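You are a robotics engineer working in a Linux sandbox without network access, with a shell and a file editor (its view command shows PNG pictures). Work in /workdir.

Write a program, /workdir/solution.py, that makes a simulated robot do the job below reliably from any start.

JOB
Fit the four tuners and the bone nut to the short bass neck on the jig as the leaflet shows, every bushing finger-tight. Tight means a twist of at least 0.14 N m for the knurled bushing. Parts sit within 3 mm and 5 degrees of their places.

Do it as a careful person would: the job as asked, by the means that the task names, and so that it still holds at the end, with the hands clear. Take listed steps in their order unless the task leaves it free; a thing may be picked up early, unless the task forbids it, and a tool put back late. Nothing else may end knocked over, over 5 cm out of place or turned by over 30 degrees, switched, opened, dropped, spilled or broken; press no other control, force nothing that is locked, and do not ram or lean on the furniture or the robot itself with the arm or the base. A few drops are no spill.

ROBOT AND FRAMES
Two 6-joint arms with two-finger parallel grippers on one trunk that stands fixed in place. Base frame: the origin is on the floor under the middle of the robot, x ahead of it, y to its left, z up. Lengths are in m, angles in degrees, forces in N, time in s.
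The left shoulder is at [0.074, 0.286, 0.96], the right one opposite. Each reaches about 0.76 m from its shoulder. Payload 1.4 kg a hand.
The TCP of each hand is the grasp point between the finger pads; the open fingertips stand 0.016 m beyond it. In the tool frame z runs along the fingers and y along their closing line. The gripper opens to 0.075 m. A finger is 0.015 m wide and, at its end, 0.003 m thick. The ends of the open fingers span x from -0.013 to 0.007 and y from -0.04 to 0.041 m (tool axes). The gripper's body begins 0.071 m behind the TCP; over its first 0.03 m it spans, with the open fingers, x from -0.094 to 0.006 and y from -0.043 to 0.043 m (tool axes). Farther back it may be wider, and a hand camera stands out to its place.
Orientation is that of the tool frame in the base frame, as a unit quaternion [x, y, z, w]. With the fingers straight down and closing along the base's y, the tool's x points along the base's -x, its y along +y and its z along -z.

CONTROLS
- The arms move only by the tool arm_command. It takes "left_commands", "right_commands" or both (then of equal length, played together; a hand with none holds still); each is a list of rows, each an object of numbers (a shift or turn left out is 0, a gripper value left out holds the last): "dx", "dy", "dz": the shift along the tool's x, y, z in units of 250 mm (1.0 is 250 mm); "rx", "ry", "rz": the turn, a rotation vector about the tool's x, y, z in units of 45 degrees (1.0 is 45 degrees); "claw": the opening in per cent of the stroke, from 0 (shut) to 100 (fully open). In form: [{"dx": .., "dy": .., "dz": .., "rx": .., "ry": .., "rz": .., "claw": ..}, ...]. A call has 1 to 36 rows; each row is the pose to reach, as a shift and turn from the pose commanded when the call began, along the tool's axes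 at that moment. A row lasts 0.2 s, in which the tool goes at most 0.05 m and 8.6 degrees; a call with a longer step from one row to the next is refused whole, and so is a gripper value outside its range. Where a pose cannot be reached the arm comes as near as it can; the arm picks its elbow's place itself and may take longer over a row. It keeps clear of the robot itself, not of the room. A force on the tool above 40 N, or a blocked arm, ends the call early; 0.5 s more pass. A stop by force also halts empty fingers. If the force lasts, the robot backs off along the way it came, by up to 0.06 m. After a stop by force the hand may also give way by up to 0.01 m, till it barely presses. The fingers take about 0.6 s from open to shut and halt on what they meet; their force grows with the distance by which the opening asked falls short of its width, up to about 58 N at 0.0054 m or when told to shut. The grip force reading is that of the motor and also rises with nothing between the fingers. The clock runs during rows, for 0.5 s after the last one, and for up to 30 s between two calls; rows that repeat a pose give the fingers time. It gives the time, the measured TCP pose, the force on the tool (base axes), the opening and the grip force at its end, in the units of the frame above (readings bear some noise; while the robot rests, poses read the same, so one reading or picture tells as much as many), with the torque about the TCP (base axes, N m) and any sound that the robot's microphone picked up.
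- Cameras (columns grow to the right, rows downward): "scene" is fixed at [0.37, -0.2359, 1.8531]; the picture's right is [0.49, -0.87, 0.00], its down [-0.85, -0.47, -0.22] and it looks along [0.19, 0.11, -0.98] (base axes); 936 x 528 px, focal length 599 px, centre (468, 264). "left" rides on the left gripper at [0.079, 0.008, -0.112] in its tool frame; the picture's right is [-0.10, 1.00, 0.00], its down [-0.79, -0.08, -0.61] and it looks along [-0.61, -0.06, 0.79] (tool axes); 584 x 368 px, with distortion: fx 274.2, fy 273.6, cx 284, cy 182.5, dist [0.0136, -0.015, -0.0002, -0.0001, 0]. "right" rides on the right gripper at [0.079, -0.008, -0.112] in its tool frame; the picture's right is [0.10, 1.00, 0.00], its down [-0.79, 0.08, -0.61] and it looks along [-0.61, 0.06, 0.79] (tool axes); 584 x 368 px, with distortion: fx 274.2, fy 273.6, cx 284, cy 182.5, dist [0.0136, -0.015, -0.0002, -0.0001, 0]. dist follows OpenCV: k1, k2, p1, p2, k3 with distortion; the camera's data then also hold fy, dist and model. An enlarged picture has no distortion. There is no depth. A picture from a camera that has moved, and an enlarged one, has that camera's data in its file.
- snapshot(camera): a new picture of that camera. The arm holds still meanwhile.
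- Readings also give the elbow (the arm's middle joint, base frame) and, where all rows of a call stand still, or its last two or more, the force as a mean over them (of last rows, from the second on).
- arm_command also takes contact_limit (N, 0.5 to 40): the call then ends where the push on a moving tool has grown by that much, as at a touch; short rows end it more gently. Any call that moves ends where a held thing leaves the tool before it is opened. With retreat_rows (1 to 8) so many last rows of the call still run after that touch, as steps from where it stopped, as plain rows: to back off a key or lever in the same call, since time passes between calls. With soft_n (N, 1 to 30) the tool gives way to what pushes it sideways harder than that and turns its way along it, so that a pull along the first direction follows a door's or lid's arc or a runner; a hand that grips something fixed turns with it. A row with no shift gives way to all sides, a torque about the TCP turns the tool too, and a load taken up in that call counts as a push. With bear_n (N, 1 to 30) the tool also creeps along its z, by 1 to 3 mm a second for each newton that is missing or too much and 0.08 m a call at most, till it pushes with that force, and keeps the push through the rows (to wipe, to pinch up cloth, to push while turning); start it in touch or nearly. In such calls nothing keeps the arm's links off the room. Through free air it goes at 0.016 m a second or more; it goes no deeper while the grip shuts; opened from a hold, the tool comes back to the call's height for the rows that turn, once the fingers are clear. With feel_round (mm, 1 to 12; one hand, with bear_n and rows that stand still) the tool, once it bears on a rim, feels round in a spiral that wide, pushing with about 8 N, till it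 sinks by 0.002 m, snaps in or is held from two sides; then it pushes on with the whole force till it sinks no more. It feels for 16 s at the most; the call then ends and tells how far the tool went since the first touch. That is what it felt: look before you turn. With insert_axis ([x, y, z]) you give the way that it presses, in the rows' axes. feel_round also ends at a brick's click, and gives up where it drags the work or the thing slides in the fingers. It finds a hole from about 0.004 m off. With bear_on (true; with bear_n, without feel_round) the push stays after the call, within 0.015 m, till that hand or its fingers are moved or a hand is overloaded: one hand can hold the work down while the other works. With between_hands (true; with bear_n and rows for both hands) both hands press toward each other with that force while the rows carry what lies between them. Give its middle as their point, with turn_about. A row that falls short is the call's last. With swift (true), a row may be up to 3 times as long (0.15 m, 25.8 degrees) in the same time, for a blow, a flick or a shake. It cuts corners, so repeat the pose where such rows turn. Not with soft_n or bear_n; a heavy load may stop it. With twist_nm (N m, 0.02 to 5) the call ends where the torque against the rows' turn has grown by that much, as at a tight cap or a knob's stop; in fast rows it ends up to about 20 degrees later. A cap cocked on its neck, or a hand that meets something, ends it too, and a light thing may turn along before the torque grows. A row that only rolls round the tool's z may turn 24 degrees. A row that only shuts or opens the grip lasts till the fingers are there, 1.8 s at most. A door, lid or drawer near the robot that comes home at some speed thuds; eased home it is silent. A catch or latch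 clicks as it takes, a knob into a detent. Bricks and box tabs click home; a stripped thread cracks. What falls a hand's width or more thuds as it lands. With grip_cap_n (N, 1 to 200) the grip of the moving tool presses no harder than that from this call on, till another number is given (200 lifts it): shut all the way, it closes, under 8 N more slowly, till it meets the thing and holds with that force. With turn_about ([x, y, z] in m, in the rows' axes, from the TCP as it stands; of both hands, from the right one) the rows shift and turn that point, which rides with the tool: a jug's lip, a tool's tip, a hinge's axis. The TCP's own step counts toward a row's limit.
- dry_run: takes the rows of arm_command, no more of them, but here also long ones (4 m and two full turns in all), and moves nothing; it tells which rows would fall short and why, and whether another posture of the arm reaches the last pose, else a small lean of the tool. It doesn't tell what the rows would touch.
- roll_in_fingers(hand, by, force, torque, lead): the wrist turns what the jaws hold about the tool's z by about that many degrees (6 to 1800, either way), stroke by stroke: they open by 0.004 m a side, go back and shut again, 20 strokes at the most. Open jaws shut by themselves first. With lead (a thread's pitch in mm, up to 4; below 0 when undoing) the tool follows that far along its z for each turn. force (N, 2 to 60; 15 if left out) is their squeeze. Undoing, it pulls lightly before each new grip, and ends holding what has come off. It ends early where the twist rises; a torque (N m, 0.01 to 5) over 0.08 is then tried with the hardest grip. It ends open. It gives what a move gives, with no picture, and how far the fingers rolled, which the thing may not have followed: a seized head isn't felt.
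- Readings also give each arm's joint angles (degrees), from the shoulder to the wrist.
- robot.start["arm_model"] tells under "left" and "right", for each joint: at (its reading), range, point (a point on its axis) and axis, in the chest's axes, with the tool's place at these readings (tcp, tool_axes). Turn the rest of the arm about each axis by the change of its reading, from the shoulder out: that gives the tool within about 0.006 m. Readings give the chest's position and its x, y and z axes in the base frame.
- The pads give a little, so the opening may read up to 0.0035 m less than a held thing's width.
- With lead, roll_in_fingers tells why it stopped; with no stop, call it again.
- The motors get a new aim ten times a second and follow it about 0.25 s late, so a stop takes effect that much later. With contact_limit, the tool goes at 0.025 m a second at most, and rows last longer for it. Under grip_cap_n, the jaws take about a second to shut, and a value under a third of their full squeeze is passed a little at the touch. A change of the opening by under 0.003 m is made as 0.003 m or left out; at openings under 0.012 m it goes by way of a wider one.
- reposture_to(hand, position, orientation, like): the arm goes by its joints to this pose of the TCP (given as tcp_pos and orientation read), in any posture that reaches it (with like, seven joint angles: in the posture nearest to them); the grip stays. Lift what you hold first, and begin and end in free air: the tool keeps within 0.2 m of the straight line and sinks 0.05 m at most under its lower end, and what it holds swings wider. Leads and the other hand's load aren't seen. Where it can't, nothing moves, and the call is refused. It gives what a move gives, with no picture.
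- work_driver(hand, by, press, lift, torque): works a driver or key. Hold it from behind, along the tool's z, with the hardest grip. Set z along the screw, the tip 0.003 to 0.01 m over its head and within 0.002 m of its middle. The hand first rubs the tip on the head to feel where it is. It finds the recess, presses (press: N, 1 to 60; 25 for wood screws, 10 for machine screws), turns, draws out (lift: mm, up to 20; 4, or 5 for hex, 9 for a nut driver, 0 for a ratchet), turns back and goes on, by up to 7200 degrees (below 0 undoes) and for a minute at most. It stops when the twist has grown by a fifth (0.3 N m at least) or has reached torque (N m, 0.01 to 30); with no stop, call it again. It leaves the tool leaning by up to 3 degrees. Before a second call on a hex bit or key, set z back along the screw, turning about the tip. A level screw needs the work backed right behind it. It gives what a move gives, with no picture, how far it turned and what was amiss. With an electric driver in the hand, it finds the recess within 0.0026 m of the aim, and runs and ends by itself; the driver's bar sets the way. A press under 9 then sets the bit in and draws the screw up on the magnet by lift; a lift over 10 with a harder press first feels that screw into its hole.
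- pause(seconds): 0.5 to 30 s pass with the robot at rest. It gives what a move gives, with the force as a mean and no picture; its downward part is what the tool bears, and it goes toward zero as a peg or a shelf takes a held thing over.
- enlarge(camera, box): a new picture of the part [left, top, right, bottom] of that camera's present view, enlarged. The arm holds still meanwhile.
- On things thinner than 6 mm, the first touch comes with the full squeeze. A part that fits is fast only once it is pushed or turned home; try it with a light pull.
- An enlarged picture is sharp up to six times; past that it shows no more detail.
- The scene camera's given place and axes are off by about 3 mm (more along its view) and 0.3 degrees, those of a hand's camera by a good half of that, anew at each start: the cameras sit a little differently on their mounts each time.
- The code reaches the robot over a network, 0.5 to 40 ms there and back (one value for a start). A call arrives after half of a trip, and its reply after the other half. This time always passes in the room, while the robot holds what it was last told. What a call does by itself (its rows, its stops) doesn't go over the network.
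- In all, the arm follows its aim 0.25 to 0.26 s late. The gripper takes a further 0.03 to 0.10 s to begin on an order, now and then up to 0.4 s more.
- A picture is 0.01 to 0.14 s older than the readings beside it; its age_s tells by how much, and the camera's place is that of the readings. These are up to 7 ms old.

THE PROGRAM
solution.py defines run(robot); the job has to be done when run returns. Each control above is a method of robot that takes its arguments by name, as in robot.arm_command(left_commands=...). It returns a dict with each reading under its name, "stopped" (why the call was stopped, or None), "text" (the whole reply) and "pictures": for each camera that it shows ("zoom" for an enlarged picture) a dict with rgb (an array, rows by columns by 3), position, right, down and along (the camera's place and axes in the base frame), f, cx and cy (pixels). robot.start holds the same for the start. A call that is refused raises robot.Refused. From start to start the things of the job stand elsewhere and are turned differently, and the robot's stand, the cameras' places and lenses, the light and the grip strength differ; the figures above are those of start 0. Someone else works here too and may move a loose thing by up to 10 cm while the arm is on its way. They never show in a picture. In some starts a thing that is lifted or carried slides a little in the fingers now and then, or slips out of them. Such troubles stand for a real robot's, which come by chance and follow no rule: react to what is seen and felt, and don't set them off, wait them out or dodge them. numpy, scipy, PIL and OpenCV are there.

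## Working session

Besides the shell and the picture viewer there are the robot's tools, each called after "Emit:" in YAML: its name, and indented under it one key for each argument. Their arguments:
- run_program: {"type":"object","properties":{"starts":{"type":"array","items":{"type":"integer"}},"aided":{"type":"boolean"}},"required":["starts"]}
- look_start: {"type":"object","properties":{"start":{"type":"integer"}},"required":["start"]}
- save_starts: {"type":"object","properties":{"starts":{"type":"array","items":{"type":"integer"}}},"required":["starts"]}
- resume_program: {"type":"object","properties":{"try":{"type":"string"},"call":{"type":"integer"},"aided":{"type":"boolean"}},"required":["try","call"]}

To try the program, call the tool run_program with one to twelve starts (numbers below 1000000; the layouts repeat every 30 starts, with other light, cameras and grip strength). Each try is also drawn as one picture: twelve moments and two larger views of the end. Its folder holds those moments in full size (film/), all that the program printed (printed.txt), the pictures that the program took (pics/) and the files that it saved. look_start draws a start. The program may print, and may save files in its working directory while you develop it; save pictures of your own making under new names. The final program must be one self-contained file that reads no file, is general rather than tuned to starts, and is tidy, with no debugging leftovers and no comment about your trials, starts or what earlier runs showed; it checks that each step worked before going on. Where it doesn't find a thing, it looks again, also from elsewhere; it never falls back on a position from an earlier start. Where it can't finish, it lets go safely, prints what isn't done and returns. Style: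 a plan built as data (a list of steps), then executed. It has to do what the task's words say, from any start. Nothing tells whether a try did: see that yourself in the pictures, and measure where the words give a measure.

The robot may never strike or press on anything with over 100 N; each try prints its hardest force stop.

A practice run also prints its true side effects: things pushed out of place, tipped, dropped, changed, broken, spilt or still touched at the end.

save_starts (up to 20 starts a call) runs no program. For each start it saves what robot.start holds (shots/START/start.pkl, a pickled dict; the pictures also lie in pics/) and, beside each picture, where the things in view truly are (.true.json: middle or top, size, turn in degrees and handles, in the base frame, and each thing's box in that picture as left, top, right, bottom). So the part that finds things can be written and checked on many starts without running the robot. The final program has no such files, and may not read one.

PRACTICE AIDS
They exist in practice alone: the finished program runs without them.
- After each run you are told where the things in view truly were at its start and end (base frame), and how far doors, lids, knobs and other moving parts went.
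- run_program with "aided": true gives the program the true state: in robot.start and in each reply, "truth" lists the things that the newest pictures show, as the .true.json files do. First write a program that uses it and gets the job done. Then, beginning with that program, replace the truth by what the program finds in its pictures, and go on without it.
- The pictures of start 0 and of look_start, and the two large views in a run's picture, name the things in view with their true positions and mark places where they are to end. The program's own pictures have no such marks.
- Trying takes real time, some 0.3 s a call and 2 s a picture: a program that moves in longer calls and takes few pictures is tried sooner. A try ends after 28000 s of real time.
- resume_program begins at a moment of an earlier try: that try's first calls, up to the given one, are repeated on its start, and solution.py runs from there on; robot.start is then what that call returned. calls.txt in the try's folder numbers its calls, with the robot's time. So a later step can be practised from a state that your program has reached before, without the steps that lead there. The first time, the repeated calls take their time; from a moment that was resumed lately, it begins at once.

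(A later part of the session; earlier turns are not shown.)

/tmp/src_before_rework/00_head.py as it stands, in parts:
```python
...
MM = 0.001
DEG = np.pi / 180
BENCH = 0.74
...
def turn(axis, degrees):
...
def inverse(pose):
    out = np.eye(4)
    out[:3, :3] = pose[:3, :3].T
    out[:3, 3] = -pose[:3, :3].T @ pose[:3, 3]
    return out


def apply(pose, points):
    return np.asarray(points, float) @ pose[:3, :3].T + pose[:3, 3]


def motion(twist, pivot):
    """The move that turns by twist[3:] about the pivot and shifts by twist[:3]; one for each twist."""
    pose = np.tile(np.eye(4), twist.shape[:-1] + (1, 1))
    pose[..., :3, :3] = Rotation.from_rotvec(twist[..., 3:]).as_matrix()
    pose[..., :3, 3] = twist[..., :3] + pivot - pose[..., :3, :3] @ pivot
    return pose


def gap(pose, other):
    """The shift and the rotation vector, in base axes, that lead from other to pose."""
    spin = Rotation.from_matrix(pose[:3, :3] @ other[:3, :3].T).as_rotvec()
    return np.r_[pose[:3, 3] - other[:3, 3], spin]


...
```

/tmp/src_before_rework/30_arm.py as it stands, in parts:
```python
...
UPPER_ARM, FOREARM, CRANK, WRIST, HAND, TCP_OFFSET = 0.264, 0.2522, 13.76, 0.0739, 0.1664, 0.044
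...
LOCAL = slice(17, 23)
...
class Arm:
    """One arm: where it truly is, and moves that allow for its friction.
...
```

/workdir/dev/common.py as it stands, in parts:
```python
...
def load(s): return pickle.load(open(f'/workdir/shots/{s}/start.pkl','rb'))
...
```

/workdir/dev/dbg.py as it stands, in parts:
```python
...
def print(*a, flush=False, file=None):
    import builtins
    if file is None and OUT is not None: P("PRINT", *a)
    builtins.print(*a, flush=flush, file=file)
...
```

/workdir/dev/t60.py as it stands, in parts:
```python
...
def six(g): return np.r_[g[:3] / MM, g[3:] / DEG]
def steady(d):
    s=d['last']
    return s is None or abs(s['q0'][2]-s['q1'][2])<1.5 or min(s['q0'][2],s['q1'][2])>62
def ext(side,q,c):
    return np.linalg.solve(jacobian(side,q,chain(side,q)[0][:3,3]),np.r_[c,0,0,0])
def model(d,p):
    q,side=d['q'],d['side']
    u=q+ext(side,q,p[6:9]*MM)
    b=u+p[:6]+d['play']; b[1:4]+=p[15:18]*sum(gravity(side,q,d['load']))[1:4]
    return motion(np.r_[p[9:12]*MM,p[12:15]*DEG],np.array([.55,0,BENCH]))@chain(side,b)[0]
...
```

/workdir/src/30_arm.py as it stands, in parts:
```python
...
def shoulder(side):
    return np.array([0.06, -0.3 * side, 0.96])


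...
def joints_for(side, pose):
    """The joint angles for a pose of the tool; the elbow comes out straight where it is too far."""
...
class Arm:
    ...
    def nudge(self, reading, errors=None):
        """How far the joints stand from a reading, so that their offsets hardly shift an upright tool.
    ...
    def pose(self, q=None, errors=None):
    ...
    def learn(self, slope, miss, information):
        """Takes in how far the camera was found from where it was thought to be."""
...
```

```bash
cd /workdir/dev; python t61.py 026_start11 | head -80 | grep -v "^start[0-9] " ; grep -n "look l\|STEP\|HALT\|PRINT" ../runs/026_start11/log.txt | head -70
```

```text
start10  -1  28 first [  3.5   1.1  -3.2  -1.5  -0.0   2.9] rms [  1.0   1.1   0.9   0.2   0.2   0.3] c [  3.1   1.9   0.0] d0 [ -0.5   0.1   0.0   0.8  -1.1   2.5] sh [  4.7   0.8  -3.4   0.1  -0.6   0.0] rest [ -0.6   0.1  -0.2] len [ -0.1  -1.2]
14 [  9.1  30.8  85.3  59.0  89.6  -0.3] [ -9.5  -5.6   3.8  -1.5  -2.8   1.8] c [-13.5   3.4   4.0] None
16 [ 11.9  33.5  86.7  36.2 106.6  27.2] [ -0.0  -0.9  -0.8   0.2  -0.2   0.2] c [-14.3   3.3   4.4] None
18 [  5.2  35.8  88.9  21.0  73.1 -24.9] [  0.3   2.3  -0.3   0.4   0.1   0.0] c [-15.3   1.8   5.9] None
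20 [-29.6  58.5  64.5  75.8  36.8 -112.4] [  3.3   5.3   0.2   0.2  -0.3   0.2] c [-15.0   4.0   2.3] None
36 [  6.1  75.4  37.1  24.9 127.3  30.8] [  3.0  -4.0   0.0   0.1   0.3   0.2] c [-10.7   4.2  -0.4] tuner
61 [ -3.6  27.2 140.0 -31.7  77.1 -14.5] [ -1.5   0.0   2.5   0.0   0.2  -0.1] c [-11.5   4.2   1.9] None
71 [  3.2  69.8  46.5  18.2  92.2   0.8] [  0.0   1.5   0.1   0.3   0.1   0.3] c [-11.5   3.7   2.0] tuner
107 [  8.9  60.9  65.5  66.1  39.3 -104.7] [  2.9   4.9  -1.8   0.4  -0.2  -0.1] c [-11.1   3.9   1.0] None
125 [ 13.2  82.6  19.9  36.0 123.0  27.8] [ 38.3 -11.2   0.6   0.1   1.4   0.2] c [ -5.9   2.9   2.3] tuner
152 [  8.4  57.1  62.9  72.7  39.5 -106.1] [  1.7   2.8  -1.3   0.2  -0.2  -0.1] c [ -5.7   1.9  -0.4] None
170 [ 13.3  82.1  20.2  35.8 122.6  28.5] [  5.3  -4.0   0.4  -0.1  -0.6  -0.1] c [ -5.6   1.9   1.0] tuner
193 [ 13.1  77.2  31.3  29.4 122.6  28.3] [ -0.2  -2.4  -0.3  -0.1   0.9  -0.2] c [ -5.5   2.1   2.0] tuner
210 [ 28.2  29.3 129.1  -5.6 131.1  48.1] [  1.0  -2.6  -1.2   0.0  -0.0  -0.3] c [ -5.5   1.7  -0.2] None
220 [ 10.2  71.5  43.2  17.5  87.2  -2.6] [  1.1   1.1   1.5   0.3  -0.9   0.6] c [ -5.6   1.4   0.1] tuner
start11  -1  10 first [ -9.5  -5.6   3.8  -1.5  -2.8   1.8] rms [ 12.4   4.8   1.3   0.2   0.6   0.3] c [ -5.6   1.3  -0.2] d0 [ -0.1  -0.7  -0.1  -2.5  -0.7   1.9] sh [-15.3  -1.3   0.3   0.2   0.1  -0.1] rest [  6.7  -1.3   2.8] len [  2.1   1.3]
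250 [ 20.9  30.5  85.7  58.6  89.7   0.4] [ -7.4  -9.8  -0.2  -1.9   2.2  -0.5] c [  9.4   1.3   2.0] None
252 [ 18.8  29.3  92.0  30.1  73.0 -29.6] [  0.1   1.8  -1.4  -0.2   0.1   0.2] c [ 10.3   0.1   0.4] None
254 [ 25.3  30.5  95.6  13.6 107.1  23.1] [  1.2   1.3   0.2   0.2  -0.4  -0.2] c [ 10.8  -0.8  -1.6] None
256 [ 29.9  54.1  70.3  15.1  68.3 -63.9] [  2.1  -2.3   1.1  -0.4  -0.1  -0.0] c [ 12.9  -0.2  -3.8] None
259 [ 29.4  62.8  64.5  12.4  67.5 -64.3] [ -1.1   2.1  -0.4  -0.2  -0.1   0.1] c [ 12.2   0.2  -3.4] None
290 [ 29.3  58.2  64.4  18.1  67.8 -63.8] [  0.4  -1.2  -0.1  -0.1  -0.0  -0.0] c [ 12.5   0.7  -2.8] None
301 [ 29.1  63.3  57.2  18.2  67.7 -65.1] [  1.4  -2.3  -0.1  -0.2  -0.0   0.0] c [ 12.3   1.1  -2.4] neck
335 [ 29.2  65.9  51.9  20.8  68.4 -63.9] [ -1.0  -0.5  -0.9   0.5   0.1  -0.4] c [ 12.6   1.1  -2.6] neck
start11   1   2 first [ -7.4  -9.8  -0.2  -1.9   2.2  -0.5] rms [  1.7   2.2   0.9   0.3   0.1   0.1] c [ 12.6   1.1  -2.6] d0 [  0.2  -0.5   0.1   3.4   0.9   0.6] sh [ -5.0  -3.2  -0.1  -0.1  -0.4   0.0] rest [ -1.4  -0.1   3.0] len [ -0.2  -0.5]
0 45 72 rms [  4.9   2.1   1.1   0.3   0.6   0.4] max [ 38.3  11.2   3.4   1.0   2.3   1.1]
45 60 69 rms [  1.4   1.5   1.0   0.3   0.3   0.3] max [  4.9   3.3   3.3   1.0   1.0   1.0]
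60 200 161 rms [  1.2   1.4   0.9   0.3   0.3   0.3] max [  4.8   5.3   4.7   0.8   2.2   1.7]
-0.027 0.008 [ 20.0  46.5  61.7 -14.4  60.0  30.0]
-0.01 0.000 [ 20.0  56.5  41.4  -4.1  60.0  30.0]
0 0.000 [ 20.0  65.1  23.8   4.9  60.0  30.0]
0.01 0.000 [ 20.0  65.1  23.8   4.9  60.0  30.0]
0.027 0.018 [ 20.0  65.1  23.8   4.9  60.0  30.0]
1:[0 0s] STEP tuner 1 in its pocket
4:[14 18s] look l [-9.3 -5.   8.2 -1.6 -2.5  1.6] q 0.72 n 802 cpu 0.8
5:[16 22s] look l [-1.2 -0.5 -0.8  0.  -0.3  0.2] q 0.81 n 908 cpu 0.3
6:[18 25s] look l [-0.2  2.3 -0.5  0.4 -0.   0.1] q 0.80 n 1175 cpu 0.6
8:[20 31s] look l [ 1.7  4.8 -1.3  0.2 -0.3  0.1] q 0.79 n 787 cpu 0.5
11:[23 34s] look l [ 0.3 -0.4  0.6  0.1 -0.  -0.1] q 0.76 n 587 cpu 0.4
15:[31 50s] look l [-0.8 -5.   1.3 -0.2 -0.4 -0.2] q 0.77 n 598 cpu 0.3
18:[36 54s] look l [-0.8  0.6 -0.2  0.1  0.2  0.1] q 0.78 n 616 cpu 0.2
21:[38 56s] look l [0.4 0.1 0.7 0.  0.1 0. ] q 0.78 n 610 cpu 0.2
25:[40 58s] look l [ 0.1  0.4  0.  -0.  -0.1  0. ] q 0.74 n 602 cpu 0.2
27:[42 60s] look l [-0.6  0.2 -0.8  0.   0.   0. ] q 0.75 n 598 cpu 0.2
30:[44 62s] look l [0.3 0.2 0.3 0.  0.1 0. ] q 0.77 n 606 cpu 0.1
34:[46 64s] look l [ 0.1  0.3  0.4 -0.1 -0.1  0. ] q 0.74 n 605 cpu 0.1
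36:[48 66s] look l [-0.2 -0.1 -0.3  0.  -0.   0. ] q 0.75 n 590 cpu 0.1
39:[51 68s] look l [ 0.3 -0.1  0.4  0.   0.1 -0. ] q 0.77 n 614 cpu 0.1
43:[53 70s] look l [-0.1 -0.2  0.1 -0.  -0.1  0. ] q 0.72 n 627 cpu 0.1
46:[57 75s] look l [-0.1 -0.1 -0.3 -0.  -0.  -0. ] q 0.64 n 369 cpu 0.1
48:[57 75s] STEP tuner 2 in its pocket
50:[59 80s] look l [-1.4  0.5  0.7 -0.  -0.  -0. ] q 0.80 n 1009 cpu 0.5
53:[61 82s] look l [-0.3  0.   0.9  0.   0.1 -0. ] q 0.77 n 644 cpu 0.4
57:[66 91s] look l [-0.1  1.3 -0.1  0.  -0.2  0.1] q 0.81 n 806 cpu 0.3
60:[71 96s] look l [0.3 0.4 0.  0.1 0.1 0. ] q 0.73 n 849 cpu 0.2
64:[73 99s] look l [ 0.4 -0.2  0.5  0.   0.2  0. ] q 0.76 n 829 cpu 0.4
66:[75 100s] look l [-0.1 -0.4 -0.3  0.1  0.2  0. ] q 0.75 n 861 cpu 0.3
69:[80 105s] look l [ 0.4  0.8  0.7 -0.  -0.1  0.1] q 0.73 n 835 cpu 0.3
73:[82 108s] look l [ 0.1  0.2 -0.1  0.   0.2  0.1] q 0.76 n 822 cpu 0.2
75:[84 110s] look l [-0.2  0.2 -0.3 -0.   0.1  0. ] q 0.75 n 848 cpu 0.2
78:[87 112s] look l [ 0.1  0.5  0.4  0.  -0.1  0. ] q 0.72 n 836 cpu 0.3
82:[89 115s] look l [ 0.1  0.  -0.1 -0.   0.1  0. ] q 0.74 n 849 cpu 0.2
84:[91 116s] look l [-0.2 -0.3 -0.4  0.   0.1  0. ] q 0.74 n 872 cpu 0.2
87:[96 121s] look l [-0.1 -0.1 -0.5  0.   0.1 -0. ] q 0.74 n 863 cpu 0.4
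91:[98 124s] look l [ 0.1 -0.2  0.5  0.  -0.1  0. ] q 0.78 n 805 cpu 0.2
94:[102 128s] look l [-0.4  0.3 -0.4 -0.  -0.2  0.1] q 0.77 n 779 cpu 0.2
96:[102 128s] STEP tuner 3 in its pocket
98:[104 136s] look l [ 2.3  2.6 -1.5  0.2 -0.6 -0.1] q 0.71 n 727 cpu 0.4
101:[107 139s] look l [ 0.6  0.5 -0.3  0.   0.  -0.1] q 0.73 n 725 cpu 0.2
105:[115 155s] look l [-3.9 -4.1  0.5 -0.2 -0.1  0. ] q 0.81 n 765 cpu 0.3
108:[125 166s] look l [-1.8 -0.3 -0.9  0.1 -0.1  0. ] q 0.74 n 761 cpu 0.2
111:[129 169s] look l [-0.1 -0.2  0.5 -0.1 -0.1 -0. ] q 0.76 n 772 cpu 0.3
115:[131 172s] look l [0.2 0.6 0.2 0.1 0.3 0.2] q 0.77 n 729 cpu 0.3
117:[133 174s] look l [ 0.2  0.   0.  -0.  -0.  -0. ] q 0.17 n 706 cpu 0.8
118:[133 174s] PRINT tuner 3 in its pocket: the left camera does not show what it should
119:[135 181s] look l [ 4.5  3.2  0.2  0.1 -0.4 -0.2] q 0.74 n 633 cpu 0.3
126:[152 211s] look l [-0.1 -0.5 -0.5  0.   0.1 -0. ] q 0.71 n 721 cpu 0.2
129:[155 214s] look l [ 0.4  0.9 -0.2 -0.   0.1 -0. ] q 0.74 n 746 cpu 0.3
133:[166 233s] look l [-3.7 -3.5  0.3 -0.2  0.1  0.2] q 0.75 n 746 cpu 0.4
136:[170 237s] look l [-0.7 -0.5 -0.1  0.  -0.1 -0. ] q 0.77 n 771 cpu 0.3
140:[172 239s] look l [-0.  -0.3  0.3  0.1  0.2  0.1] q 0.75 n 725 cpu 0.4
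142:[174 241s] look l [-0.1 -0.2 -0.5  0.1  0.2  0.1] q 0.78 n 741 cpu 0.4
145:[177 244s] look l [ 0.  -0.4  0.9 -0.  -0.3 -0.1] q 0.79 n 749 cpu 0.2
149:[179 246s] look l [0.3 0.2 0.7 0.1 0.2 0. ] q 0.77 n 731 cpu 0.3
151:[181 248s] look l [-0.6  0.1 -1.1  0.1  0.2  0. ] q 0.77 n 752 cpu 0.4
154:[186 253s] look l [-0.   0.2 -0.2  0.1  0.1  0. ] q 0.76 n 766 cpu 0.3
158:[188 256s] look l [ 0.9 -0.5  1.3 -0.1 -0.1 -0. ] q 0.79 n 737 cpu 0.4
160:[190 257s] look l [ 0.9 -0.8 -0.9  0.   0.1 -0.1] q 0.76 n 765 cpu 0.3
163:[193 260s] look l [ 0.4 -0.7 -0.5 -0.   0.1 -0. ] q 0.76 n 762 cpu 0.3
167:[195 263s] look l [ 0.5  0.1  0.4 -0.1 -0.   0. ] q 0.77 n 745 cpu 0.2
169:[197 264s] look l [-0.1 -0.2 -0.3  0.   0.1 -0. ] q 0.76 n 764 cpu 0.2
172:[199 266s] look l [-0.4  0.2 -0.4  0.   0.  -0. ] q 0.76 n 770 cpu 0.2
176:[201 268s] look l [ 0.   0.1  0.7 -0.1 -0.2 -0. ] q 0.79 n 766 cpu 0.2
179:[205 273s] look l [-0.6  0.4 -0.5 -0.  -0.2 -0. ] q 0.73 n 770 cpu 0.2
181:[205 273s] STEP tuner 4 in its pocket
183:[207 278s] look l [-0.6  1.7 -1.2 -0.1 -0.4 -0.2] q 0.85 n 626 cpu 0.4
186:[210 282s] look l [ 0.3 -0.2  0.4 -0.  -0.  -0. ] q 0.83 n 443 cpu 0.4
190:[215 290s] look l [ 1.8  3.9  1.6  0.1 -0.2  0.3] q 0.76 n 826 cpu 0.4
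193:[220 296s] look l [ 0.3 -1.5  0.4  0.  -0.1  0. ] q 0.70 n 845 cpu 0.4
196:[223 298s] look l [-0.  -0.5 -0.3  0.  -0.1  0. ] q 0.70 n 857 cpu 0.4
200:[225 301s] look l [ 0.4  0.   0.3 -0.   0.  -0. ] q 0.70 n 821 cpu 0.4
202:[227 303s] look l [-0.3 -0.3 -0.4  0.  -0.   0. ] q 0.67 n 856 cpu 0.3
205:[229 305s] look l [-0.  -0.4 -0.1  0.  -0.   0. ] q 0.67 n 854 cpu 0.4
```

```bash
cd /workdir/dev; cat e13.py; ls t5*.py t6*.py; grep -l "looks26" *.py; cat t54.py 2>/dev/null | head -40
```

```text
def posture(arm, swing, bend, elev=14.0, pitch=152.0):
    lift = 90 - elev - np.arctan2(FOREARM * np.sin(bend * DEG), UPPER_ARM + FOREARM * np.cos(bend * DEG)) / DEG
    return np.array([swing, lift, bend + CRANK, pitch - lift - bend - CRANK, 90, 0])
def shot(cell, arm, tag, **k):
    pic = cell.robot.snapshot(camera=arm.name)["pictures"][arm.name]
    return dict(tag=tag, n=SPY.n, pic=pic, q=arm.q.copy(), play=arm.play.copy(), aim=arm.aim.copy(), **k)
def run(robot):
    cell = begin(robot); cell.survey(); arm = cell.arms[0]; cell.take_turn(arm)
    toward = apply(cell.jig.pose, (0, -0.12, 0)) - shoulder(-1); swing = -np.arctan2(toward[1], toward[0]) / DEG
    shots = []
    for bend in (90, 75, 60, 50, 42, 36, 31, 27, 23, 20, 27, 42, 60):
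        arm.follow([posture(arm, swing, bend, 17)], pace=0.15)
        for _ in range(2): arm.read(cell.robot.pause(seconds=2.0)); shots.append(shot(cell, arm, "steady"))
        P(bend, arm.q, arm.aim - arm.q)
    for bend in (28, 70):
        t0 = SPY.t; arm.follow([posture(arm, swing, bend, 17)], hold=0); P("fast", bend, SPY.t - t0, arm.q)
        for k in range(24):
            shots.append(shot(cell, arm, "burst%d" % bend)); time.sleep(0.1)
        arm.read(cell.robot.pause(seconds=2.0)); shots.append(shot(cell, arm, "steady"))
    for s in shots:
        v = View(s.pop("pic")); s["view"] = pack(v)
    note(cell, "sweep", shots=shots); dump()
t5.py
t50.py
t51.py
t52.py
t53.py
t54.py
t55.py
t56.py
t57.py
t58.py
t59.py
t6.py
t60.py
t61.py
t54.py
t55.py
t56.py
t60.py
t61.py
from t52 import *
import os
from multiprocessing import Pool
def work(r):
    out=[];S=pickle.load(open(f'/workdir/runs/{r}/sends.pkl','rb'))
    for e in log(r):
        if e['tag']=='look':
            try: a,tool,f=truepose(e)
            except Exception as x: continue
            s=[s for s in S if s['n']<e['n'] and s['side']==a.side]
            out.append(dict(run=r,n=e['n'],t=e['t'],side=a.side,q=a.q,play=a.play,tool=tool,filt=a.pose(),quality=f.quality,count=f.count,info=f.information,load=a.load,held=a.held and a.held.kind,mount=a.mount,errors=a.errors,last=s[-1] if s else None))
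    return out
if __name__=='__main__':
    runs=[os.path.basename(p) for p in sorted(glob.glob('/workdir/runs/026_*'))]
    with Pool(2) as p: D=sum(p.map(work,runs),[])
    pickle.dump(D,open('looks26.pkl','wb'));print(len(D))
```

```bash
cd /workdir/dev; cat t59.py | head -40; cat > t62.py <<'EOF'
from t60 import *
import t60
np.set_printoptions(precision=1,linewidth=220,formatter={'float':lambda x:'%5.1f'%x})
F={o[0]:o[2] for o in pickle.load(open('fit60.pkl','rb'))}
for key in F:
    p=F[key];rows=[]
    for d in D:
        if (d['run'],d['side'])==key and d['quality']>0.6 and d['count']>350 and steady(d) and d['q'][2]<42:
            q,side=d['q'],d['side']
            T=inverse(motion(np.r_[p[9:12]*MM,p[12:15]*DEG],np.array([.55,0,BENCH])))@d['tool']
            # radial reach only
            e=six(gap(d['tool'],model(d,p)))
            rows.append((q[2]-CRANK,ext(side,q,p[6:9]*MM)[2],joints_for(side,T)[2]-q[2],e,d['n']))
    if rows:
        print(key,'c',p[6:9]);rows.sort(key=lambda r:r[0]);last=-9
        for r in rows:
            if r[0]-last>1: print('   b %.1f ext %.1f seen %.1f'%r[:3],r[3],r[4]);last=r[0]
EOF
python t62.py
```

```text
from t52 import *
import os
from multiprocessing import Pool
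from t54 import work
if __name__=='__main__':
    runs=[os.path.basename(p) for p in sorted(glob.glob('/workdir/runs/024_*'))]
    import t54
    def thin(r):
        L=[e for e in t52log(r)];out=[];last={}
        for e in L:
            if e['tag']=='look':
                q=[d['q'] for d,n in zip(e['state']['arms'],('left','right')) if n==e['arm']][0]
                if any(np.abs(q-p).max()<2.5 for p in last.setdefault(e['arm'],[])): continue
                last[e['arm']].append(q)
            out.append(e)
        return out
    t52log=log; t54.log=thin
    with Pool(2) as p: D=sum(p.map(work,runs),[])
    pickle.dump(D,open('looks24.pkl','wb'));print(len(D))
('024_start2', -1) c [  3.4  -2.7   1.9]
   b 8.9 ext -8.5 seen -0.5 [  0.3  -0.8   0.8   0.1  -0.4   0.1] 115
   b 18.5 ext -4.1 seen -1.8 [ -0.2  -0.7  -0.6   0.2  -0.2   0.1] 90
   b 21.7 ext -3.5 seen -1.7 [ -0.3   0.4  -0.1   0.1  -0.2   0.2] 77
   b 25.8 ext -3.4 seen -2.1 [ -0.2  -1.2  -0.5   0.1  -0.2  -0.1] 407
('024_start3', -1) c [ -0.4  -1.2   5.1]
   b 15.5 ext -1.3 seen -1.5 [  0.6  -0.1   0.4  -0.3  -0.1   0.0] 637
   b 20.8 ext -0.8 seen -10.3 [  1.0  -0.4   0.1  -0.3   1.1  -0.1] 864
   b 25.3 ext -0.3 seen -4.4 [  0.2   0.0   0.1   0.1   0.9   0.1] 569
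   b 28.2 ext -0.5 seen -0.4 [  0.6  -1.7  -0.7   0.5  -0.1  -0.1] 508
('024_start9', -1) c [  1.6   2.9   2.8]
   b 4.5 ext -6.6 seen 3.5 [  0.4   0.9  -0.3   0.1  -0.4   0.5] 587
   b 6.7 ext -4.7 seen -0.0 [  0.4   1.0   0.3   0.1  -0.3   0.4] 596
   b 17.7 ext -2.1 seen -0.6 [ -0.4  -0.9  -0.3  -0.0  -0.1   0.0] 315
   b 19.2 ext -1.4 seen -0.0 [  1.0   1.6   0.6   0.0  -0.4   0.5] 440
   b 20.3 ext -2.6 seen -6.4 [  0.1   0.6   0.5   0.1   0.6   0.4] 679
   b 21.8 ext -0.5 seen -3.4 [  3.3   1.0   1.1   0.0  -0.3   0.3] 1318
   b 23.2 ext -1.5 seen 0.7 [ -0.5  -0.1  -0.8  -0.1  -0.3  -0.0] 333
   b 25.4 ext -1.5 seen -0.4 [ -0.0  -0.3  -0.6  -0.0  -0.2   0.2] 364
   b 28.0 ext -1.0 seen -12.4 [  1.2  -0.1   0.7   0.4   2.3   0.7] 392
('026_start0', -1) c [  6.6  -0.1   1.3]
   b 7.1 ext -23.8 seen 10.6 [  0.7  -1.9   0.5  -0.2  -0.4  -0.1] 630
   b 15.7 ext -10.8 seen -7.1 [ -1.3   0.1   0.4  -0.1   0.1   0.2] 575
   b 17.0 ext -10.0 seen -8.5 [ -1.5   0.2  -1.0  -0.1   0.3   0.1] 579
   b 18.3 ext -9.3 seen -7.3 [ -1.0  -0.4  -1.1  -0.1   0.1   0.1] 600
   b 19.7 ext -8.6 seen -6.1 [ -0.8   0.5  -0.8   0.0  -0.1   0.1] 618
   b 20.8 ext -8.2 seen -5.2 [  0.2  -0.4   1.9  -0.2  -0.5   0.0] 609
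   b 22.0 ext -7.7 seen -8.3 [ -0.3   0.4  -1.3  -0.1   0.3   0.2] 611
   b 24.9 ext -6.9 seen -7.6 [  0.2  -0.7  -0.1  -0.1   0.1   0.1] 586
   b 27.2 ext -6.3 seen -3.7 [ -0.7   0.0  -1.1  -0.1  -0.3   0.1] 67
('026_start0', 1) c [ -0.5   1.6  -2.9]
   b 19.3 ext -0.2 seen -2.2 [  1.0  -0.7   0.4  -0.3   0.1  -0.1] 343
   b 20.8 ext -0.3 seen -1.4 [  0.2  -0.1   1.0  -0.2   0.1  -0.0] 333
   b 25.2 ext 1.3 seen 1.1 [ -0.0  -0.4  -0.4   0.4  -0.1  -0.1] 458
('026_start10', -1) c [  5.2   0.3  -0.1]
   b 15.2 ext -8.4 seen -15.2 [  0.8  -0.6   0.0   0.2   0.9  -0.0] 191
   b 16.3 ext -7.8 seen -9.1 [  0.8  -0.2  -0.2  -0.0  -0.0  -0.0] 186
   b 17.8 ext -7.1 seen -6.5 [  0.2  -0.7  -0.4  -0.0  -0.0   0.0] 199
   b 20.4 ext -6.3 seen -7.1 [  0.6  -0.3   0.5   0.0   0.0  -0.1] 177
   b 25.4 ext -5.1 seen -5.0 [  0.1   1.8   0.3  -0.2  -0.1  -0.1] 237
   b 26.6 ext -4.9 seen -4.1 [ -0.3   0.2   0.2  -0.0  -0.0   0.0] 264
   b 28.0 ext -4.6 seen -4.5 [ -0.0   1.8  -0.6  -0.1   0.0   0.0] 247
('026_start11', -1) c [ -2.3   4.0   0.1]
   b 6.1 ext 13.8 seen 1.8 [  0.8  -1.7  -1.0  -0.0   1.3   0.1] 125
   b 7.6 ext 11.2 seen 14.0 [ -0.7  -1.5   0.1  -0.2  -0.6  -0.1] 129
   b 9.3 ext 9.1 seen 1.2 [ -1.5  -1.9  -0.3  -0.0   1.3   0.1] 181
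   b 11.0 ext 7.7 seen 2.0 [ -1.5  -1.6  -0.3   0.1   1.1   0.1] 186
   b 15.0 ext 5.6 seen 8.5 [ -1.5  -2.8  -0.5   0.0  -0.5  -0.4] 205
   b 17.2 ext 4.9 seen -4.2 [  0.6  -4.0  -0.3  -0.0   1.1   0.1] 197
   b 22.1 ext 3.4 seen 1.4 [ -0.1  -2.1   0.9  -0.1   0.2   0.1] 51
   b 23.2 ext 3.2 seen 3.7 [ -0.7  -2.0  -0.9  -0.2  -0.2  -0.1] 42
   b 24.3 ext 3.1 seen 2.9 [  0.7  -2.0   0.3  -0.2  -0.3  -0.2] 40
('026_start5', -1) c [-17.8   2.5   5.0]
   b 19.6 ext 21.3 seen 20.5 [  2.2   0.5   0.1  -0.0  -0.2  -0.1] 66
   b 21.0 ext 19.4 seen 20.1 [ -0.3  -1.8   0.2   0.1  -0.1   0.2] 83
   b 22.2 ext 18.7 seen 19.2 [  0.3   0.4   0.1   0.1  -0.2   0.3] 47
   b 23.4 ext 17.8 seen 18.8 [ -0.7   0.5  -0.1   0.0  -0.2   0.3] 54
   b 24.9 ext 16.8 seen 17.4 [ -0.1  -1.2   0.3   0.1  -0.2   0.2] 105
   b 26.2 ext 16.8 seen 16.6 [  1.1  -0.6  -0.4  -0.0  -0.1   0.2] 146
   b 27.4 ext 16.0 seen 16.0 [  0.9  -0.5  -0.9   0.0  -0.2   0.2] 138
('026_start6', -1) c [ 11.2  -5.0  -1.2]
   b 24.7 ext -11.8 seen -24.7 [  1.1  -0.9  -0.9   0.5   1.7   0.2] 163
   b 25.8 ext -10.1 seen -25.8 [ -0.0  -1.2   1.8   0.2   1.3   0.3] 47
   b 27.1 ext -9.7 seen -15.5 [ -0.6   0.2   0.1   0.3   1.1   0.4] 50
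('026_start7', -1) c [ 12.2  -3.2   2.6]
   b 13.1 ext -23.9 seen -3.5 [  0.3   0.8   0.2  -0.1  -0.0  -0.0] 215
('026_start8', -1) c [  8.9  -2.3   2.9]
   b 18.0 ext -13.2 seen -18.0 [  1.3  -0.1   0.1   0.0   0.6   0.8] 300
   b 19.6 ext -12.0 seen -17.3 [ -0.2   0.3   1.1   0.3   0.3   1.0] 294
   b 21.7 ext -10.8 seen -13.7 [ -0.3   0.1   1.3   0.3   0.4   0.9] 254
   b 25.9 ext -9.3 seen -11.6 [  0.8  -0.5  -0.5   0.0   0.3   0.8] 330
   b 26.9 ext -8.9 seen -10.9 [  0.7   0.3  -0.6  -0.0   0.3   0.8] 322
```

```bash
cd /workdir/dev; cat > t63.py <<'EOF'
from t61 import *
import copy
def reach(side,T):
    w=apply(T,(-TCP_OFFSET,0,-HAND))-shoulder(side);sw=np.arctan2(w[1],w[0])/DEG;l=turn('z',-sw)@T;p=np.arctan2(l[0,2],l[2,2])
    o,u=np.hypot(*w[:2])-.02-WRIST*np.sin(p),w[2]-WRIST*np.cos(p);return np.array([np.hypot(o,u)/MM,np.arctan2(o,u)/DEG,p/DEG])
def go(key,lo):
    r,side=key;a=Arm(R,'right' if side>0 else 'left')
    E=[d for d in D if d['run']==r and d['side']==side and d['quality']>0.5 and d['count']>200]
    for d in E:
        if steady(d) and d['q'][2]>lo:
            a.reading,a.play,a.load,a.mount=d['q'],d['play'],d['load'],d['mount'];a.q=a.reading+a.nudge(a.reading)
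            eye,slope,doubt=a.eye();a.learn(slope,gap(d['tool']@a.mount,eye),d['info'])
    a.errors[LOCAL]=0
    print(key,'c',(a.errors[TOOL_SHIFT]-a.offset_slope@a.errors[:6])/MM,'d0',a.errors[:6],'sh',six(a.errors[6:12]))
    for d in E:
        if d['q'][2]<lo:
            a.reading,a.play,a.load=d['q'],d['play'],d['load'];e=a.nudge(a.reading)
            f=lambda s:reach(side,a.pose(a.reading+s*e))
            t=reach(side,d['tool']);S=np.linspace(0,1.5,151);s=S[np.argmin([abs(f(s)[0]-t[0]) for s in S])]
            L=d['last']
            print(d['n'],'t %.1f'%d['t'],'b %.1f ext %.1f'%(d['q'][2]-CRANK,e[2]),'true-model',t-f(1),'true-noext',t-f(0),'share %.2f -> %.1f'%(s,s*e[2]),'from %.1f'%(L['q0'][2]-CRANK),L['by'][0],'aim %.1f'%(L['aims'][-1][2]-CRANK) if len(L['aims']) else '')
go(('026_start11',-1),42)
go(('026_start5',-1),44)
go(('026_start0',-1),42)
EOF
python t63.py
```

```text
('026_start11', -1) c [-10.7   2.3  -0.5] d0 [ -0.2  -0.7  -0.3  -2.2  -0.8   1.8] sh [-10.2  -2.7   0.0   0.2   0.0   0.0]
31 t 49.5 b 25.8 ext 10.9 true-model [ -1.1   0.1  -0.4] true-noext [-14.3   0.1  -0.5] share 1.07 -> 11.6 from 50.5 follow aim 24.6
36 t 54.4 b 23.3 ext 12.0 true-model [  0.2   0.0   0.2] true-noext [-13.6  -0.0   0.2] share 0.99 -> 11.9 from 23.5 step aim 22.7
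38 t 55.9 b 23.6 ext 11.9 true-model [  0.8  -0.1   0.3] true-noext [-12.8  -0.2   0.2] share 0.95 -> 11.3 from 23.3 step aim 22.5
40 t 58.4 b 24.3 ext 11.5 true-model [ -0.6   0.1  -0.3] true-noext [-14.1   0.1  -0.4] share 1.04 -> 12.0 from 23.6 press aim 22.8
42 t 60.1 b 23.2 ext 12.1 true-model [ -1.0   0.2  -0.1] true-noext [-14.8   0.2  -0.2] share 1.06 -> 12.8 from 24.3 follow aim 23.5
44 t 61.6 b 23.3 ext 12.0 true-model [  1.2  -0.1   0.5] true-noext [-12.5  -0.1   0.4] share 0.93 -> 11.2 from 23.2 step aim 22.4
46 t 64.0 b 23.6 ext 11.9 true-model [ -0.8   0.1  -0.3] true-noext [-14.5   0.1  -0.4] share 1.05 -> 12.5 from 23.3 press aim 22.5
48 t 65.6 b 23.3 ext 12.0 true-model [ -0.5   0.1  -0.1] true-noext [-14.3   0.1  -0.2] share 1.03 -> 12.4 from 23.6 follow aim 22.8
51 t 68.1 b 22.1 ext 12.7 true-model [  1.6  -0.1   0.4] true-noext [-12.4  -0.2   0.3] share 0.90 -> 11.4 from 21.8 step aim 21.0
53 t 70.5 b 22.3 ext 12.6 true-model [ -0.8   0.1  -0.3] true-noext [-14.8   0.0  -0.4] share 1.04 -> 13.1 from 22.1 press aim 21.3
57 t 74.8 b 22.9 ext 12.2 true-model [ -1.4   0.2  -0.5] true-noext [-15.2   0.1  -0.5] share 1.08 -> 13.2 from 22.5 follow aim 21.8
115 t 154.8 b 12.8 ext 21.7 true-model [  3.3   0.2  -0.6] true-noext [-16.7   0.1  -0.6] share 0.88 -> 19.1 from 52.0 follow aim 14.2
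125 t 165.7 b 6.1 ext 45.4 true-model [ 39.6  -0.0   1.6] true-noext [-11.1  -0.2   1.5] share 0.41 -> 18.6 from 7.1 step aim 6.8
129 t 169.3 b 7.6 ext 36.8 true-model [ 18.5   0.3  -0.6] true-noext [-18.6   0.1  -0.7] share 0.66 -> 24.3 from 6.2 step aim 5.9
131 t 171.9 b 6.1 ext 45.3 true-model [ 38.1  -0.0   1.1] true-noext [-12.4  -0.2   1.1] share 0.44 -> 19.9 from 7.6 press aim 7.3
133 t 173.6 b 3.0 ext 91.7 true-model [155.4   3.1   3.8] true-noext [-11.5   2.3   3.7] share 0.23 -> 21.1 from 6.1 follow aim 5.9
166 t 232.8 b 4.5 ext 61.3 true-model [ 68.3   0.3   0.5] true-noext [-14.2  -0.1   0.4] share 0.37 -> 22.7 from 49.3 follow aim 1.4
170 t 236.8 b 6.5 ext 43.1 true-model [ 28.4   0.3  -0.5] true-noext [-18.3   0.1  -0.5] share 0.58 -> 25.0 from 5.3 step aim 5.0
172 t 239.3 b 8.1 ext 34.2 true-model [ 21.6  -0.1   1.1] true-noext [-11.9  -0.3   1.1] share 0.52 -> 17.8 from 6.5 press aim 6.2
174 t 241.1 b 13.9 ext 20.0 true-model [  7.9  -0.2   1.4] true-noext [-10.8  -0.2   1.4] share 0.67 -> 13.4 from 8.1 follow aim 7.9
177 t 243.9 b 7.9 ext 35.1 true-model [ 15.9   0.2  -0.7] true-noext [-18.8   0.0  -0.7] share 0.69 -> 24.2 from 6.9 step aim 7.3
179 t 246.3 b 10.5 ext 26.6 true-model [ 13.0  -0.3   1.0] true-noext [-11.7  -0.4   1.0] share 0.61 -> 16.3 from 7.9 press aim 8.4
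181 t 248.0 b 9.3 ext 30.1 true-model [ 17.4  -0.2   1.6] true-noext [-11.1  -0.3   1.5] share 0.54 -> 16.2 from 10.5 follow aim 10.9
186 t 253.0 b 11.0 ext 25.4 true-model [ 11.9  -0.2   1.3] true-noext [-11.6  -0.3   1.3] share 0.62 -> 15.8 from 9.9 step aim 5.8
188 t 255.6 b 13.6 ext 20.5 true-model [  7.2  -0.2   0.6] true-noext [-11.9  -0.3   0.6] share 0.71 -> 14.5 from 11.0 press aim 10.8
190 t 257.4 b 17.1 ext 16.3 true-model [  7.5  -0.1   1.2] true-noext [ -8.5  -0.2   1.2] share 0.61 -> 9.9 from 13.6 follow aim 13.4
193 t 260.1 b 17.5 ext 15.9 true-model [  8.1  -0.2   1.5] true-noext [ -7.7  -0.3   1.5] share 0.56 -> 8.9 from 17.6 step aim 17.5
195 t 262.6 b 17.4 ext 16.0 true-model [  7.3  -0.2   1.1] true-noext [ -8.6  -0.2   1.0] share 0.61 -> 9.8 from 17.5 press aim 17.4
197 t 264.3 b 17.2 ext 16.2 true-model [  7.9  -0.2   1.4] true-noext [ -8.1  -0.3   1.4] share 0.58 -> 9.4 from 17.4 follow aim 17.3
199 t 265.7 b 15.6 ext 17.9 true-model [  8.1  -0.2   1.4] true-noext [ -9.0  -0.2   1.4] share 0.61 -> 10.9 from 17.2 step aim 17.1
201 t 268.2 b 15.6 ext 17.8 true-model [  5.9  -0.1   0.5] true-noext [-11.2  -0.1   0.5] share 0.73 -> 13.0 from 15.6 press aim 15.4
205 t 272.7 b 15.0 ext 18.5 true-model [  0.6   0.3  -0.6] true-noext [-17.0   0.1  -0.6] share 0.98 -> 18.1 from 15.1 follow aim 15.1
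('026_start5', -1) c [-17.0   4.5   3.4] d0 [  0.3   0.2  -0.1  -4.0  -0.4   2.0] sh [  0.9  -1.3  -2.6   0.0  -0.5  -0.0]
28 t 43.1 b 19.8 ext 19.4 true-model [  0.3  -0.1  -0.6] true-noext [-22.0  -0.9  -0.6] share 0.99 -> 19.2 from 62.8 follow aim 24.3
34 t 48.9 b 20.7 ext 19.0 true-model [ -1.2  -0.0  -0.3] true-noext [-23.4  -0.7  -0.3] share 1.04 -> 19.7 from 17.9 step aim 20.3
36 t 50.3 b 20.4 ext 19.2 true-model [ -1.1   0.0  -0.1] true-noext [-23.5  -0.6  -0.1] share 1.04 -> 20.0 from 20.7 step aim 20.3
38 t 51.6 b 21.3 ext 18.5 true-model [ -0.9  -0.1  -0.3] true-noext [-22.8  -0.7  -0.3] share 1.03 -> 19.0 from 20.4 step aim 20.0
40 t 54.0 b 21.5 ext 18.4 true-model [  0.1   0.0  -0.2] true-noext [-21.8  -0.6  -0.2] share 1.00 -> 18.4 from 21.3 press aim 20.9
42 t 55.6 b 23.1 ext 17.0 true-model [ -1.2  -0.0  -0.2] true-noext [-21.9  -0.7  -0.3] share 1.04 -> 17.6 from 21.5 follow aim 21.1
47 t 60.3 b 22.2 ext 17.7 true-model [ -1.3   0.0  -0.3] true-noext [-22.6  -0.6  -0.3] share 1.05 -> 18.6 from 22.2 step aim 21.8
49 t 62.7 b 22.8 ext 17.3 true-model [ -0.3   0.0  -0.3] true-noext [-21.4  -0.6  -0.3] share 1.01 -> 17.5 from 22.2 press aim 21.8
51 t 64.2 b 24.6 ext 16.0 true-model [ -1.4  -0.0  -0.2] true-noext [-21.5  -0.7  -0.2] share 1.05 -> 16.8 from 22.8 follow aim 22.4
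54 t 66.7 b 23.4 ext 16.9 true-model [ -2.0   0.0  -0.2] true-noext [-22.8  -0.6  -0.3] share 1.08 -> 18.2 from 24.0 step aim 23.6
56 t 69.1 b 23.0 ext 17.2 true-model [ -0.5  -0.0  -0.2] true-noext [-21.5  -0.6  -0.2] share 1.02 -> 17.5 from 23.4 press aim 23.0
58 t 70.8 b 20.7 ext 19.0 true-model [ -0.8   0.1  -0.1] true-noext [-23.1  -0.5  -0.1] share 1.03 -> 19.6 from 23.0 follow aim 22.6
64 t 76.6 b 20.3 ext 19.5 true-model [  0.2  -0.0  -0.2] true-noext [-22.4  -0.7  -0.2] share 0.99 -> 19.3 from 20.1 step aim 19.7
66 t 79.0 b 19.6 ext 20.1 true-model [  0.4   0.0  -0.3] true-noext [-22.7  -0.6  -0.3] share 0.99 -> 19.9 from 20.3 press aim 19.9
68 t 80.5 b 19.8 ext 19.9 true-model [ -0.1  -0.0  -0.1] true-noext [-23.0  -0.7  -0.1] share 1.00 -> 19.9 from 19.6 follow aim 19.2
71 t 83.0 b 20.3 ext 19.5 true-model [ -1.2  -0.0  -0.2] true-noext [-23.8  -0.7  -0.3] share 1.04 -> 20.3 from 19.9 step aim 19.5
73 t 85.4 b 20.3 ext 19.4 true-model [ -0.3   0.0  -0.3] true-noext [-22.9  -0.6  -0.3] share 1.01 -> 19.6 from 20.3 press aim 19.8
75 t 86.9 b 20.5 ext 19.2 true-model [ -0.6   0.0  -0.2] true-noext [-23.0  -0.6  -0.2] share 1.02 -> 19.6 from 20.3 follow aim 19.9
77 t 88.3 b 21.0 ext 18.7 true-model [  0.1   0.0  -0.1] true-noext [-22.0  -0.6  -0.1] share 1.00 -> 18.7 from 20.5 step aim 20.1
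79 t 90.6 b 21.4 ext 18.5 true-model [  1.0   0.0  -0.1] true-noext [-21.0  -0.6  -0.1] share 0.96 -> 17.8 from 21.0 press aim 20.6
83 t 95.0 b 21.0 ext 18.4 true-model [ -1.6  -0.0  -0.2] true-noext [-23.2  -0.8  -0.2] share 1.06 -> 19.5 from 22.0 follow aim 21.8
95 t 117.0 b 24.3 ext 16.7 true-model [ -0.8   0.0  -0.2] true-noext [-21.8  -0.7  -0.3] share 1.03 -> 17.2 from 90.8 follow aim 24.8
99 t 120.5 b 23.5 ext 17.4 true-model [ -0.5  -0.0  -0.2] true-noext [-22.2  -0.7  -0.3] share 1.02 -> 17.8 from 23.2 step aim 22.8
101 t 122.9 b 23.6 ext 17.5 true-model [ -0.3   0.1  -0.2] true-noext [-22.2  -0.6  -0.3] share 1.01 -> 17.7 from 23.5 press aim 23.1
105 t 127.4 b 24.9 ext 16.2 true-model [ -1.1  -0.0  -0.2] true-noext [-21.8  -0.8  -0.3] share 1.04 -> 16.8 from 25.4 follow aim 25.2
136 t 176.0 b 28.1 ext 15.0 true-model [ -0.7   0.1  -0.2] true-noext [-21.3  -0.7  -0.2] share 1.03 -> 15.4 from 103.7 follow aim 28.6
138 t 177.6 b 27.4 ext 15.6 true-model [ -0.1   0.1  -0.2] true-noext [-21.3  -0.5  -0.2] share 1.01 -> 15.7 from 28.1 step aim 27.7
140 t 180.1 b 27.2 ext 15.8 true-model [  0.3   0.1  -0.2] true-noext [-21.1  -0.5  -0.2] share 0.99 -> 15.6 from 27.4 press aim 27.0
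142 t 181.9 b 27.2 ext 15.7 true-model [ -0.1   0.1  -0.2] true-noext [-21.3  -0.6  -0.3] share 1.00 -> 15.7 from 27.2 follow aim 26.8
144 t 183.3 b 26.9 ext 15.9 true-model [ -0.2   0.2  -0.1] true-noext [-21.5  -0.5  -0.1] share 1.01 -> 16.0 from 27.2 step aim 26.8
146 t 185.8 b 26.2 ext 16.4 true-model [  0.2   0.1  -0.2] true-noext [-21.6  -0.5  -0.2] share 0.99 -> 16.2 from 26.9 press aim 26.5
150 t 190.2 b 26.7 ext 15.7 true-model [ -1.0   0.1  -0.2] true-noext [-22.0  -0.7  -0.2] share 1.04 -> 16.3 from 26.6 follow aim 26.4
201 t 251.0 b 23.7 ext 15.3 true-model [  1.0  -0.8  -2.2] true-noext [-17.7  -1.5  -2.0] share 0.96 -> 14.7 from 109.2 follow aim 27.5
228 t 290.5 b 22.9 ext 16.0 true-model [  1.1  -1.1  -2.9] true-noext [-18.0  -1.8  -2.7] share 0.95 -> 15.2 from 106.0 follow aim 25.7
256 t 331.2 b 22.5 ext 16.1 true-model [  0.1  -0.4  -1.4] true-noext [-19.0  -1.2  -1.2] share 1.00 -> 16.1 from 105.1 follow aim 25.8
258 t 332.8 b 25.2 ext 14.7 true-model [ -1.3   0.1  -0.3] true-noext [-19.9  -0.6  -0.1] share 1.06 -> 15.6 from 22.5 step aim 26.0
263 t 337.8 b 30.0 ext 12.5 true-model [ -1.4   0.0  -0.4] true-noext [-18.9  -0.6  -0.2] share 1.07 -> 13.4 from 28.9 step aim 28.7
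291 t 378.5 b 21.2 ext 18.3 true-model [  5.8  -1.5  -3.3] true-noext [-15.7  -2.3  -3.3] share 0.78 -> 14.3 from 100.8 follow aim 22.5
318 t 420.8 b 29.1 ext 13.4 true-model [  0.6  -0.1  -0.5] true-noext [-18.0  -0.9  -0.5] share 0.97 -> 13.0 from 103.3 follow aim 30.1
321 t 423.8 b 28.3 ext 14.1 true-model [ -0.6  -0.0   0.1] true-noext [-19.8  -0.7   0.1] share 1.03 -> 14.5 from 28.6 step aim 28.4
323 t 425.4 b 28.4 ext 14.0 true-model [  0.1  -0.1   0.1] true-noext [-19.1  -0.8   0.1] share 0.99 -> 13.9 from 28.3 step aim 28.1
325 t 427.9 b 28.6 ext 14.0 true-model [ -1.8   0.0  -0.4] true-noext [-21.1  -0.7  -0.4] share 1.08 -> 15.1 from 28.4 press aim 28.2
343 t 458.1 b 28.7 ext 13.8 true-model [ -1.1   0.0  -0.3] true-noext [-20.0  -0.8  -0.2] share 1.05 -> 14.4 from 97.9 follow aim 27.4
346 t 460.9 b 29.6 ext 13.7 true-model [ -0.5   0.0  -0.3] true-noext [-19.8  -0.7  -0.2] share 1.02 -> 14.0 from 28.6 step aim 28.4
348 t 463.6 b 30.0 ext 13.6 true-model [  0.1   0.0  -0.1] true-noext [-19.2  -0.7  -0.0] share 0.99 -> 13.5 from 29.6 press aim 29.4
354 t 471.4 b 29.9 ext 13.5 true-model [ -1.1   0.0  -0.1] true-noext [-20.2  -0.7  -0.0] share 1.05 -> 14.1 from 30.2 follow aim 30.0
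367 t 494.7 b 20.6 ext 19.6 true-model [  4.0  -1.9  -4.3] true-noext [-19.1  -2.7  -4.3] share 0.86 -> 16.9 from 89.8 follow aim 20.8
('026_start0', -1) c [ 11.0   1.3  -1.3] d0 [  0.6  -0.1   0.0   2.8   1.3   2.1] sh [  3.6  -0.3  -2.7  -0.1  -0.6  -0.0]
60 t 97.8 b 27.5 ext -9.8 true-model [ -2.0   0.1  -0.5] true-noext [  6.8   0.4  -0.5] share 0.73 -> -7.1 from 27.5 step aim 27.6
63 t 100.5 b 27.5 ext -9.8 true-model [ -2.1   0.1  -0.5] true-noext [  6.6   0.4  -0.4] share 0.71 -> -6.9 from 27.3 step aim 27.4
65 t 103.0 b 27.6 ext -9.7 true-model [  0.2  -0.0  -0.3] true-noext [  8.9   0.2  -0.2] share 1.02 -> -9.9 from 27.5 press aim 27.5
67 t 104.7 b 27.2 ext -9.9 true-model [ -2.0   0.2  -0.4] true-noext [  6.7   0.5  -0.3] share 0.73 -> -7.2 from 27.6 follow aim 27.7
89 t 137.7 b 26.5 ext -9.5 true-model [ -1.3   0.0  -0.3] true-noext [  6.9   0.3  -0.3] share 0.81 -> -7.7 from 82.2 follow aim 26.2
569 t 893.0 b 19.1 ext -13.6 true-model [  0.7   0.0   0.1] true-noext [  7.4   0.4   0.1] share 1.42 -> -19.3 from 62.1 follow aim 20.0
572 t 896.1 b 18.9 ext -13.8 true-model [  0.9   0.2   0.1] true-noext [  7.6   0.5   0.2] share 1.38 -> -19.1 from 19.5 step aim 18.1
575 t 899.1 b 15.7 ext -16.6 true-model [  1.1  -0.0   0.1] true-noext [  6.1   0.3   0.1] share 0.96 -> -15.9 from 16.5 step aim 15.9
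577 t 901.8 b 16.0 ext -16.4 true-model [  0.7   0.0  -0.0] true-noext [  5.9   0.3  -0.0] share 0.99 -> -16.2 from 15.7 press aim 15.1
579 t 903.9 b 17.0 ext -15.3 true-model [  1.2   0.1   0.3] true-noext [  7.0   0.4   0.3] share 1.12 -> -17.2 from 16.0 follow aim 15.4
586 t 911.5 b 24.9 ext -10.6 true-model [  0.8   0.0   0.0] true-noext [  9.0   0.4   0.1] share 1.14 -> -12.1 from 24.9 step aim 21.7
588 t 914.5 b 25.9 ext -10.2 true-model [  0.6  -0.1  -0.0] true-noext [  9.0   0.2   0.0] share 1.10 -> -11.2 from 24.9 press aim 24.2
590 t 916.5 b 25.0 ext -10.5 true-model [  0.8   0.1   0.0] true-noext [  9.0   0.4   0.1] share 1.13 -> -11.9 from 25.9 follow aim 25.2
596 t 923.1 b 18.8 ext -14.0 true-model [  0.7   0.1   0.1] true-noext [  7.3   0.4   0.1] share 1.36 -> -19.0 from 19.1 step aim 18.4
598 t 926.0 b 17.5 ext -15.0 true-model [  0.0  -0.0  -0.1] true-noext [  6.1   0.3  -0.0] share 1.02 -> -15.3 from 18.8 press aim 18.2
600 t 928.0 b 18.3 ext -14.3 true-model [  0.5   0.1   0.1] true-noext [  6.9   0.5   0.1] share 1.29 -> -18.4 from 17.5 follow aim 16.9
607 t 935.9 b 19.7 ext -13.3 true-model [  0.7   0.1   0.2] true-noext [  7.6   0.5   0.3] share 1.25 -> -16.6 from 19.1 step aim 18.5
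609 t 939.0 b 20.8 ext -12.6 true-model [ -0.8  -0.1  -0.6] true-noext [  6.5   0.3  -0.5] share 0.83 -> -10.5 from 19.7 press aim 19.1
611 t 941.0 b 22.0 ext -11.9 true-model [  0.9   0.1   0.2] true-noext [  8.5   0.5   0.3] share 1.22 -> -14.5 from 20.8 follow aim 20.2
614 t 944.0 b 20.3 ext -12.9 true-model [  0.5   0.1   0.2] true-noext [  7.6   0.5   0.3] share 1.14 -> -14.7 from 20.2 step aim 19.2
616 t 947.1 b 19.8 ext -13.2 true-model [ -0.4  -0.0  -0.2] true-noext [  6.6   0.3  -0.2] share 0.89 -> -11.8 from 20.3 press aim 19.2
618 t 949.0 b 19.7 ext -13.3 true-model [ -0.2   0.1  -0.1] true-noext [  6.7   0.5  -0.0] share 0.95 -> -12.7 from 19.8 follow aim 18.7
626 t 958.0 b 7.6 ext -34.4 true-model [ 12.0   0.1   0.1] true-noext [ -0.8   0.5   0.1] share 0.52 -> -17.9 from 7.8 step aim 11.5
628 t 959.8 b 7.7 ext -33.8 true-model [ 10.5   0.2   0.1] true-noext [ -1.4   0.5   0.1] share 0.57 -> -19.2 from 7.6 step aim 7.1
630 t 962.4 b 7.1 ext -36.7 true-model [ 13.4   0.1  -0.4] true-noext [ -2.5   0.4  -0.4] share 0.56 -> -20.5 from 7.7 press aim 7.3
```

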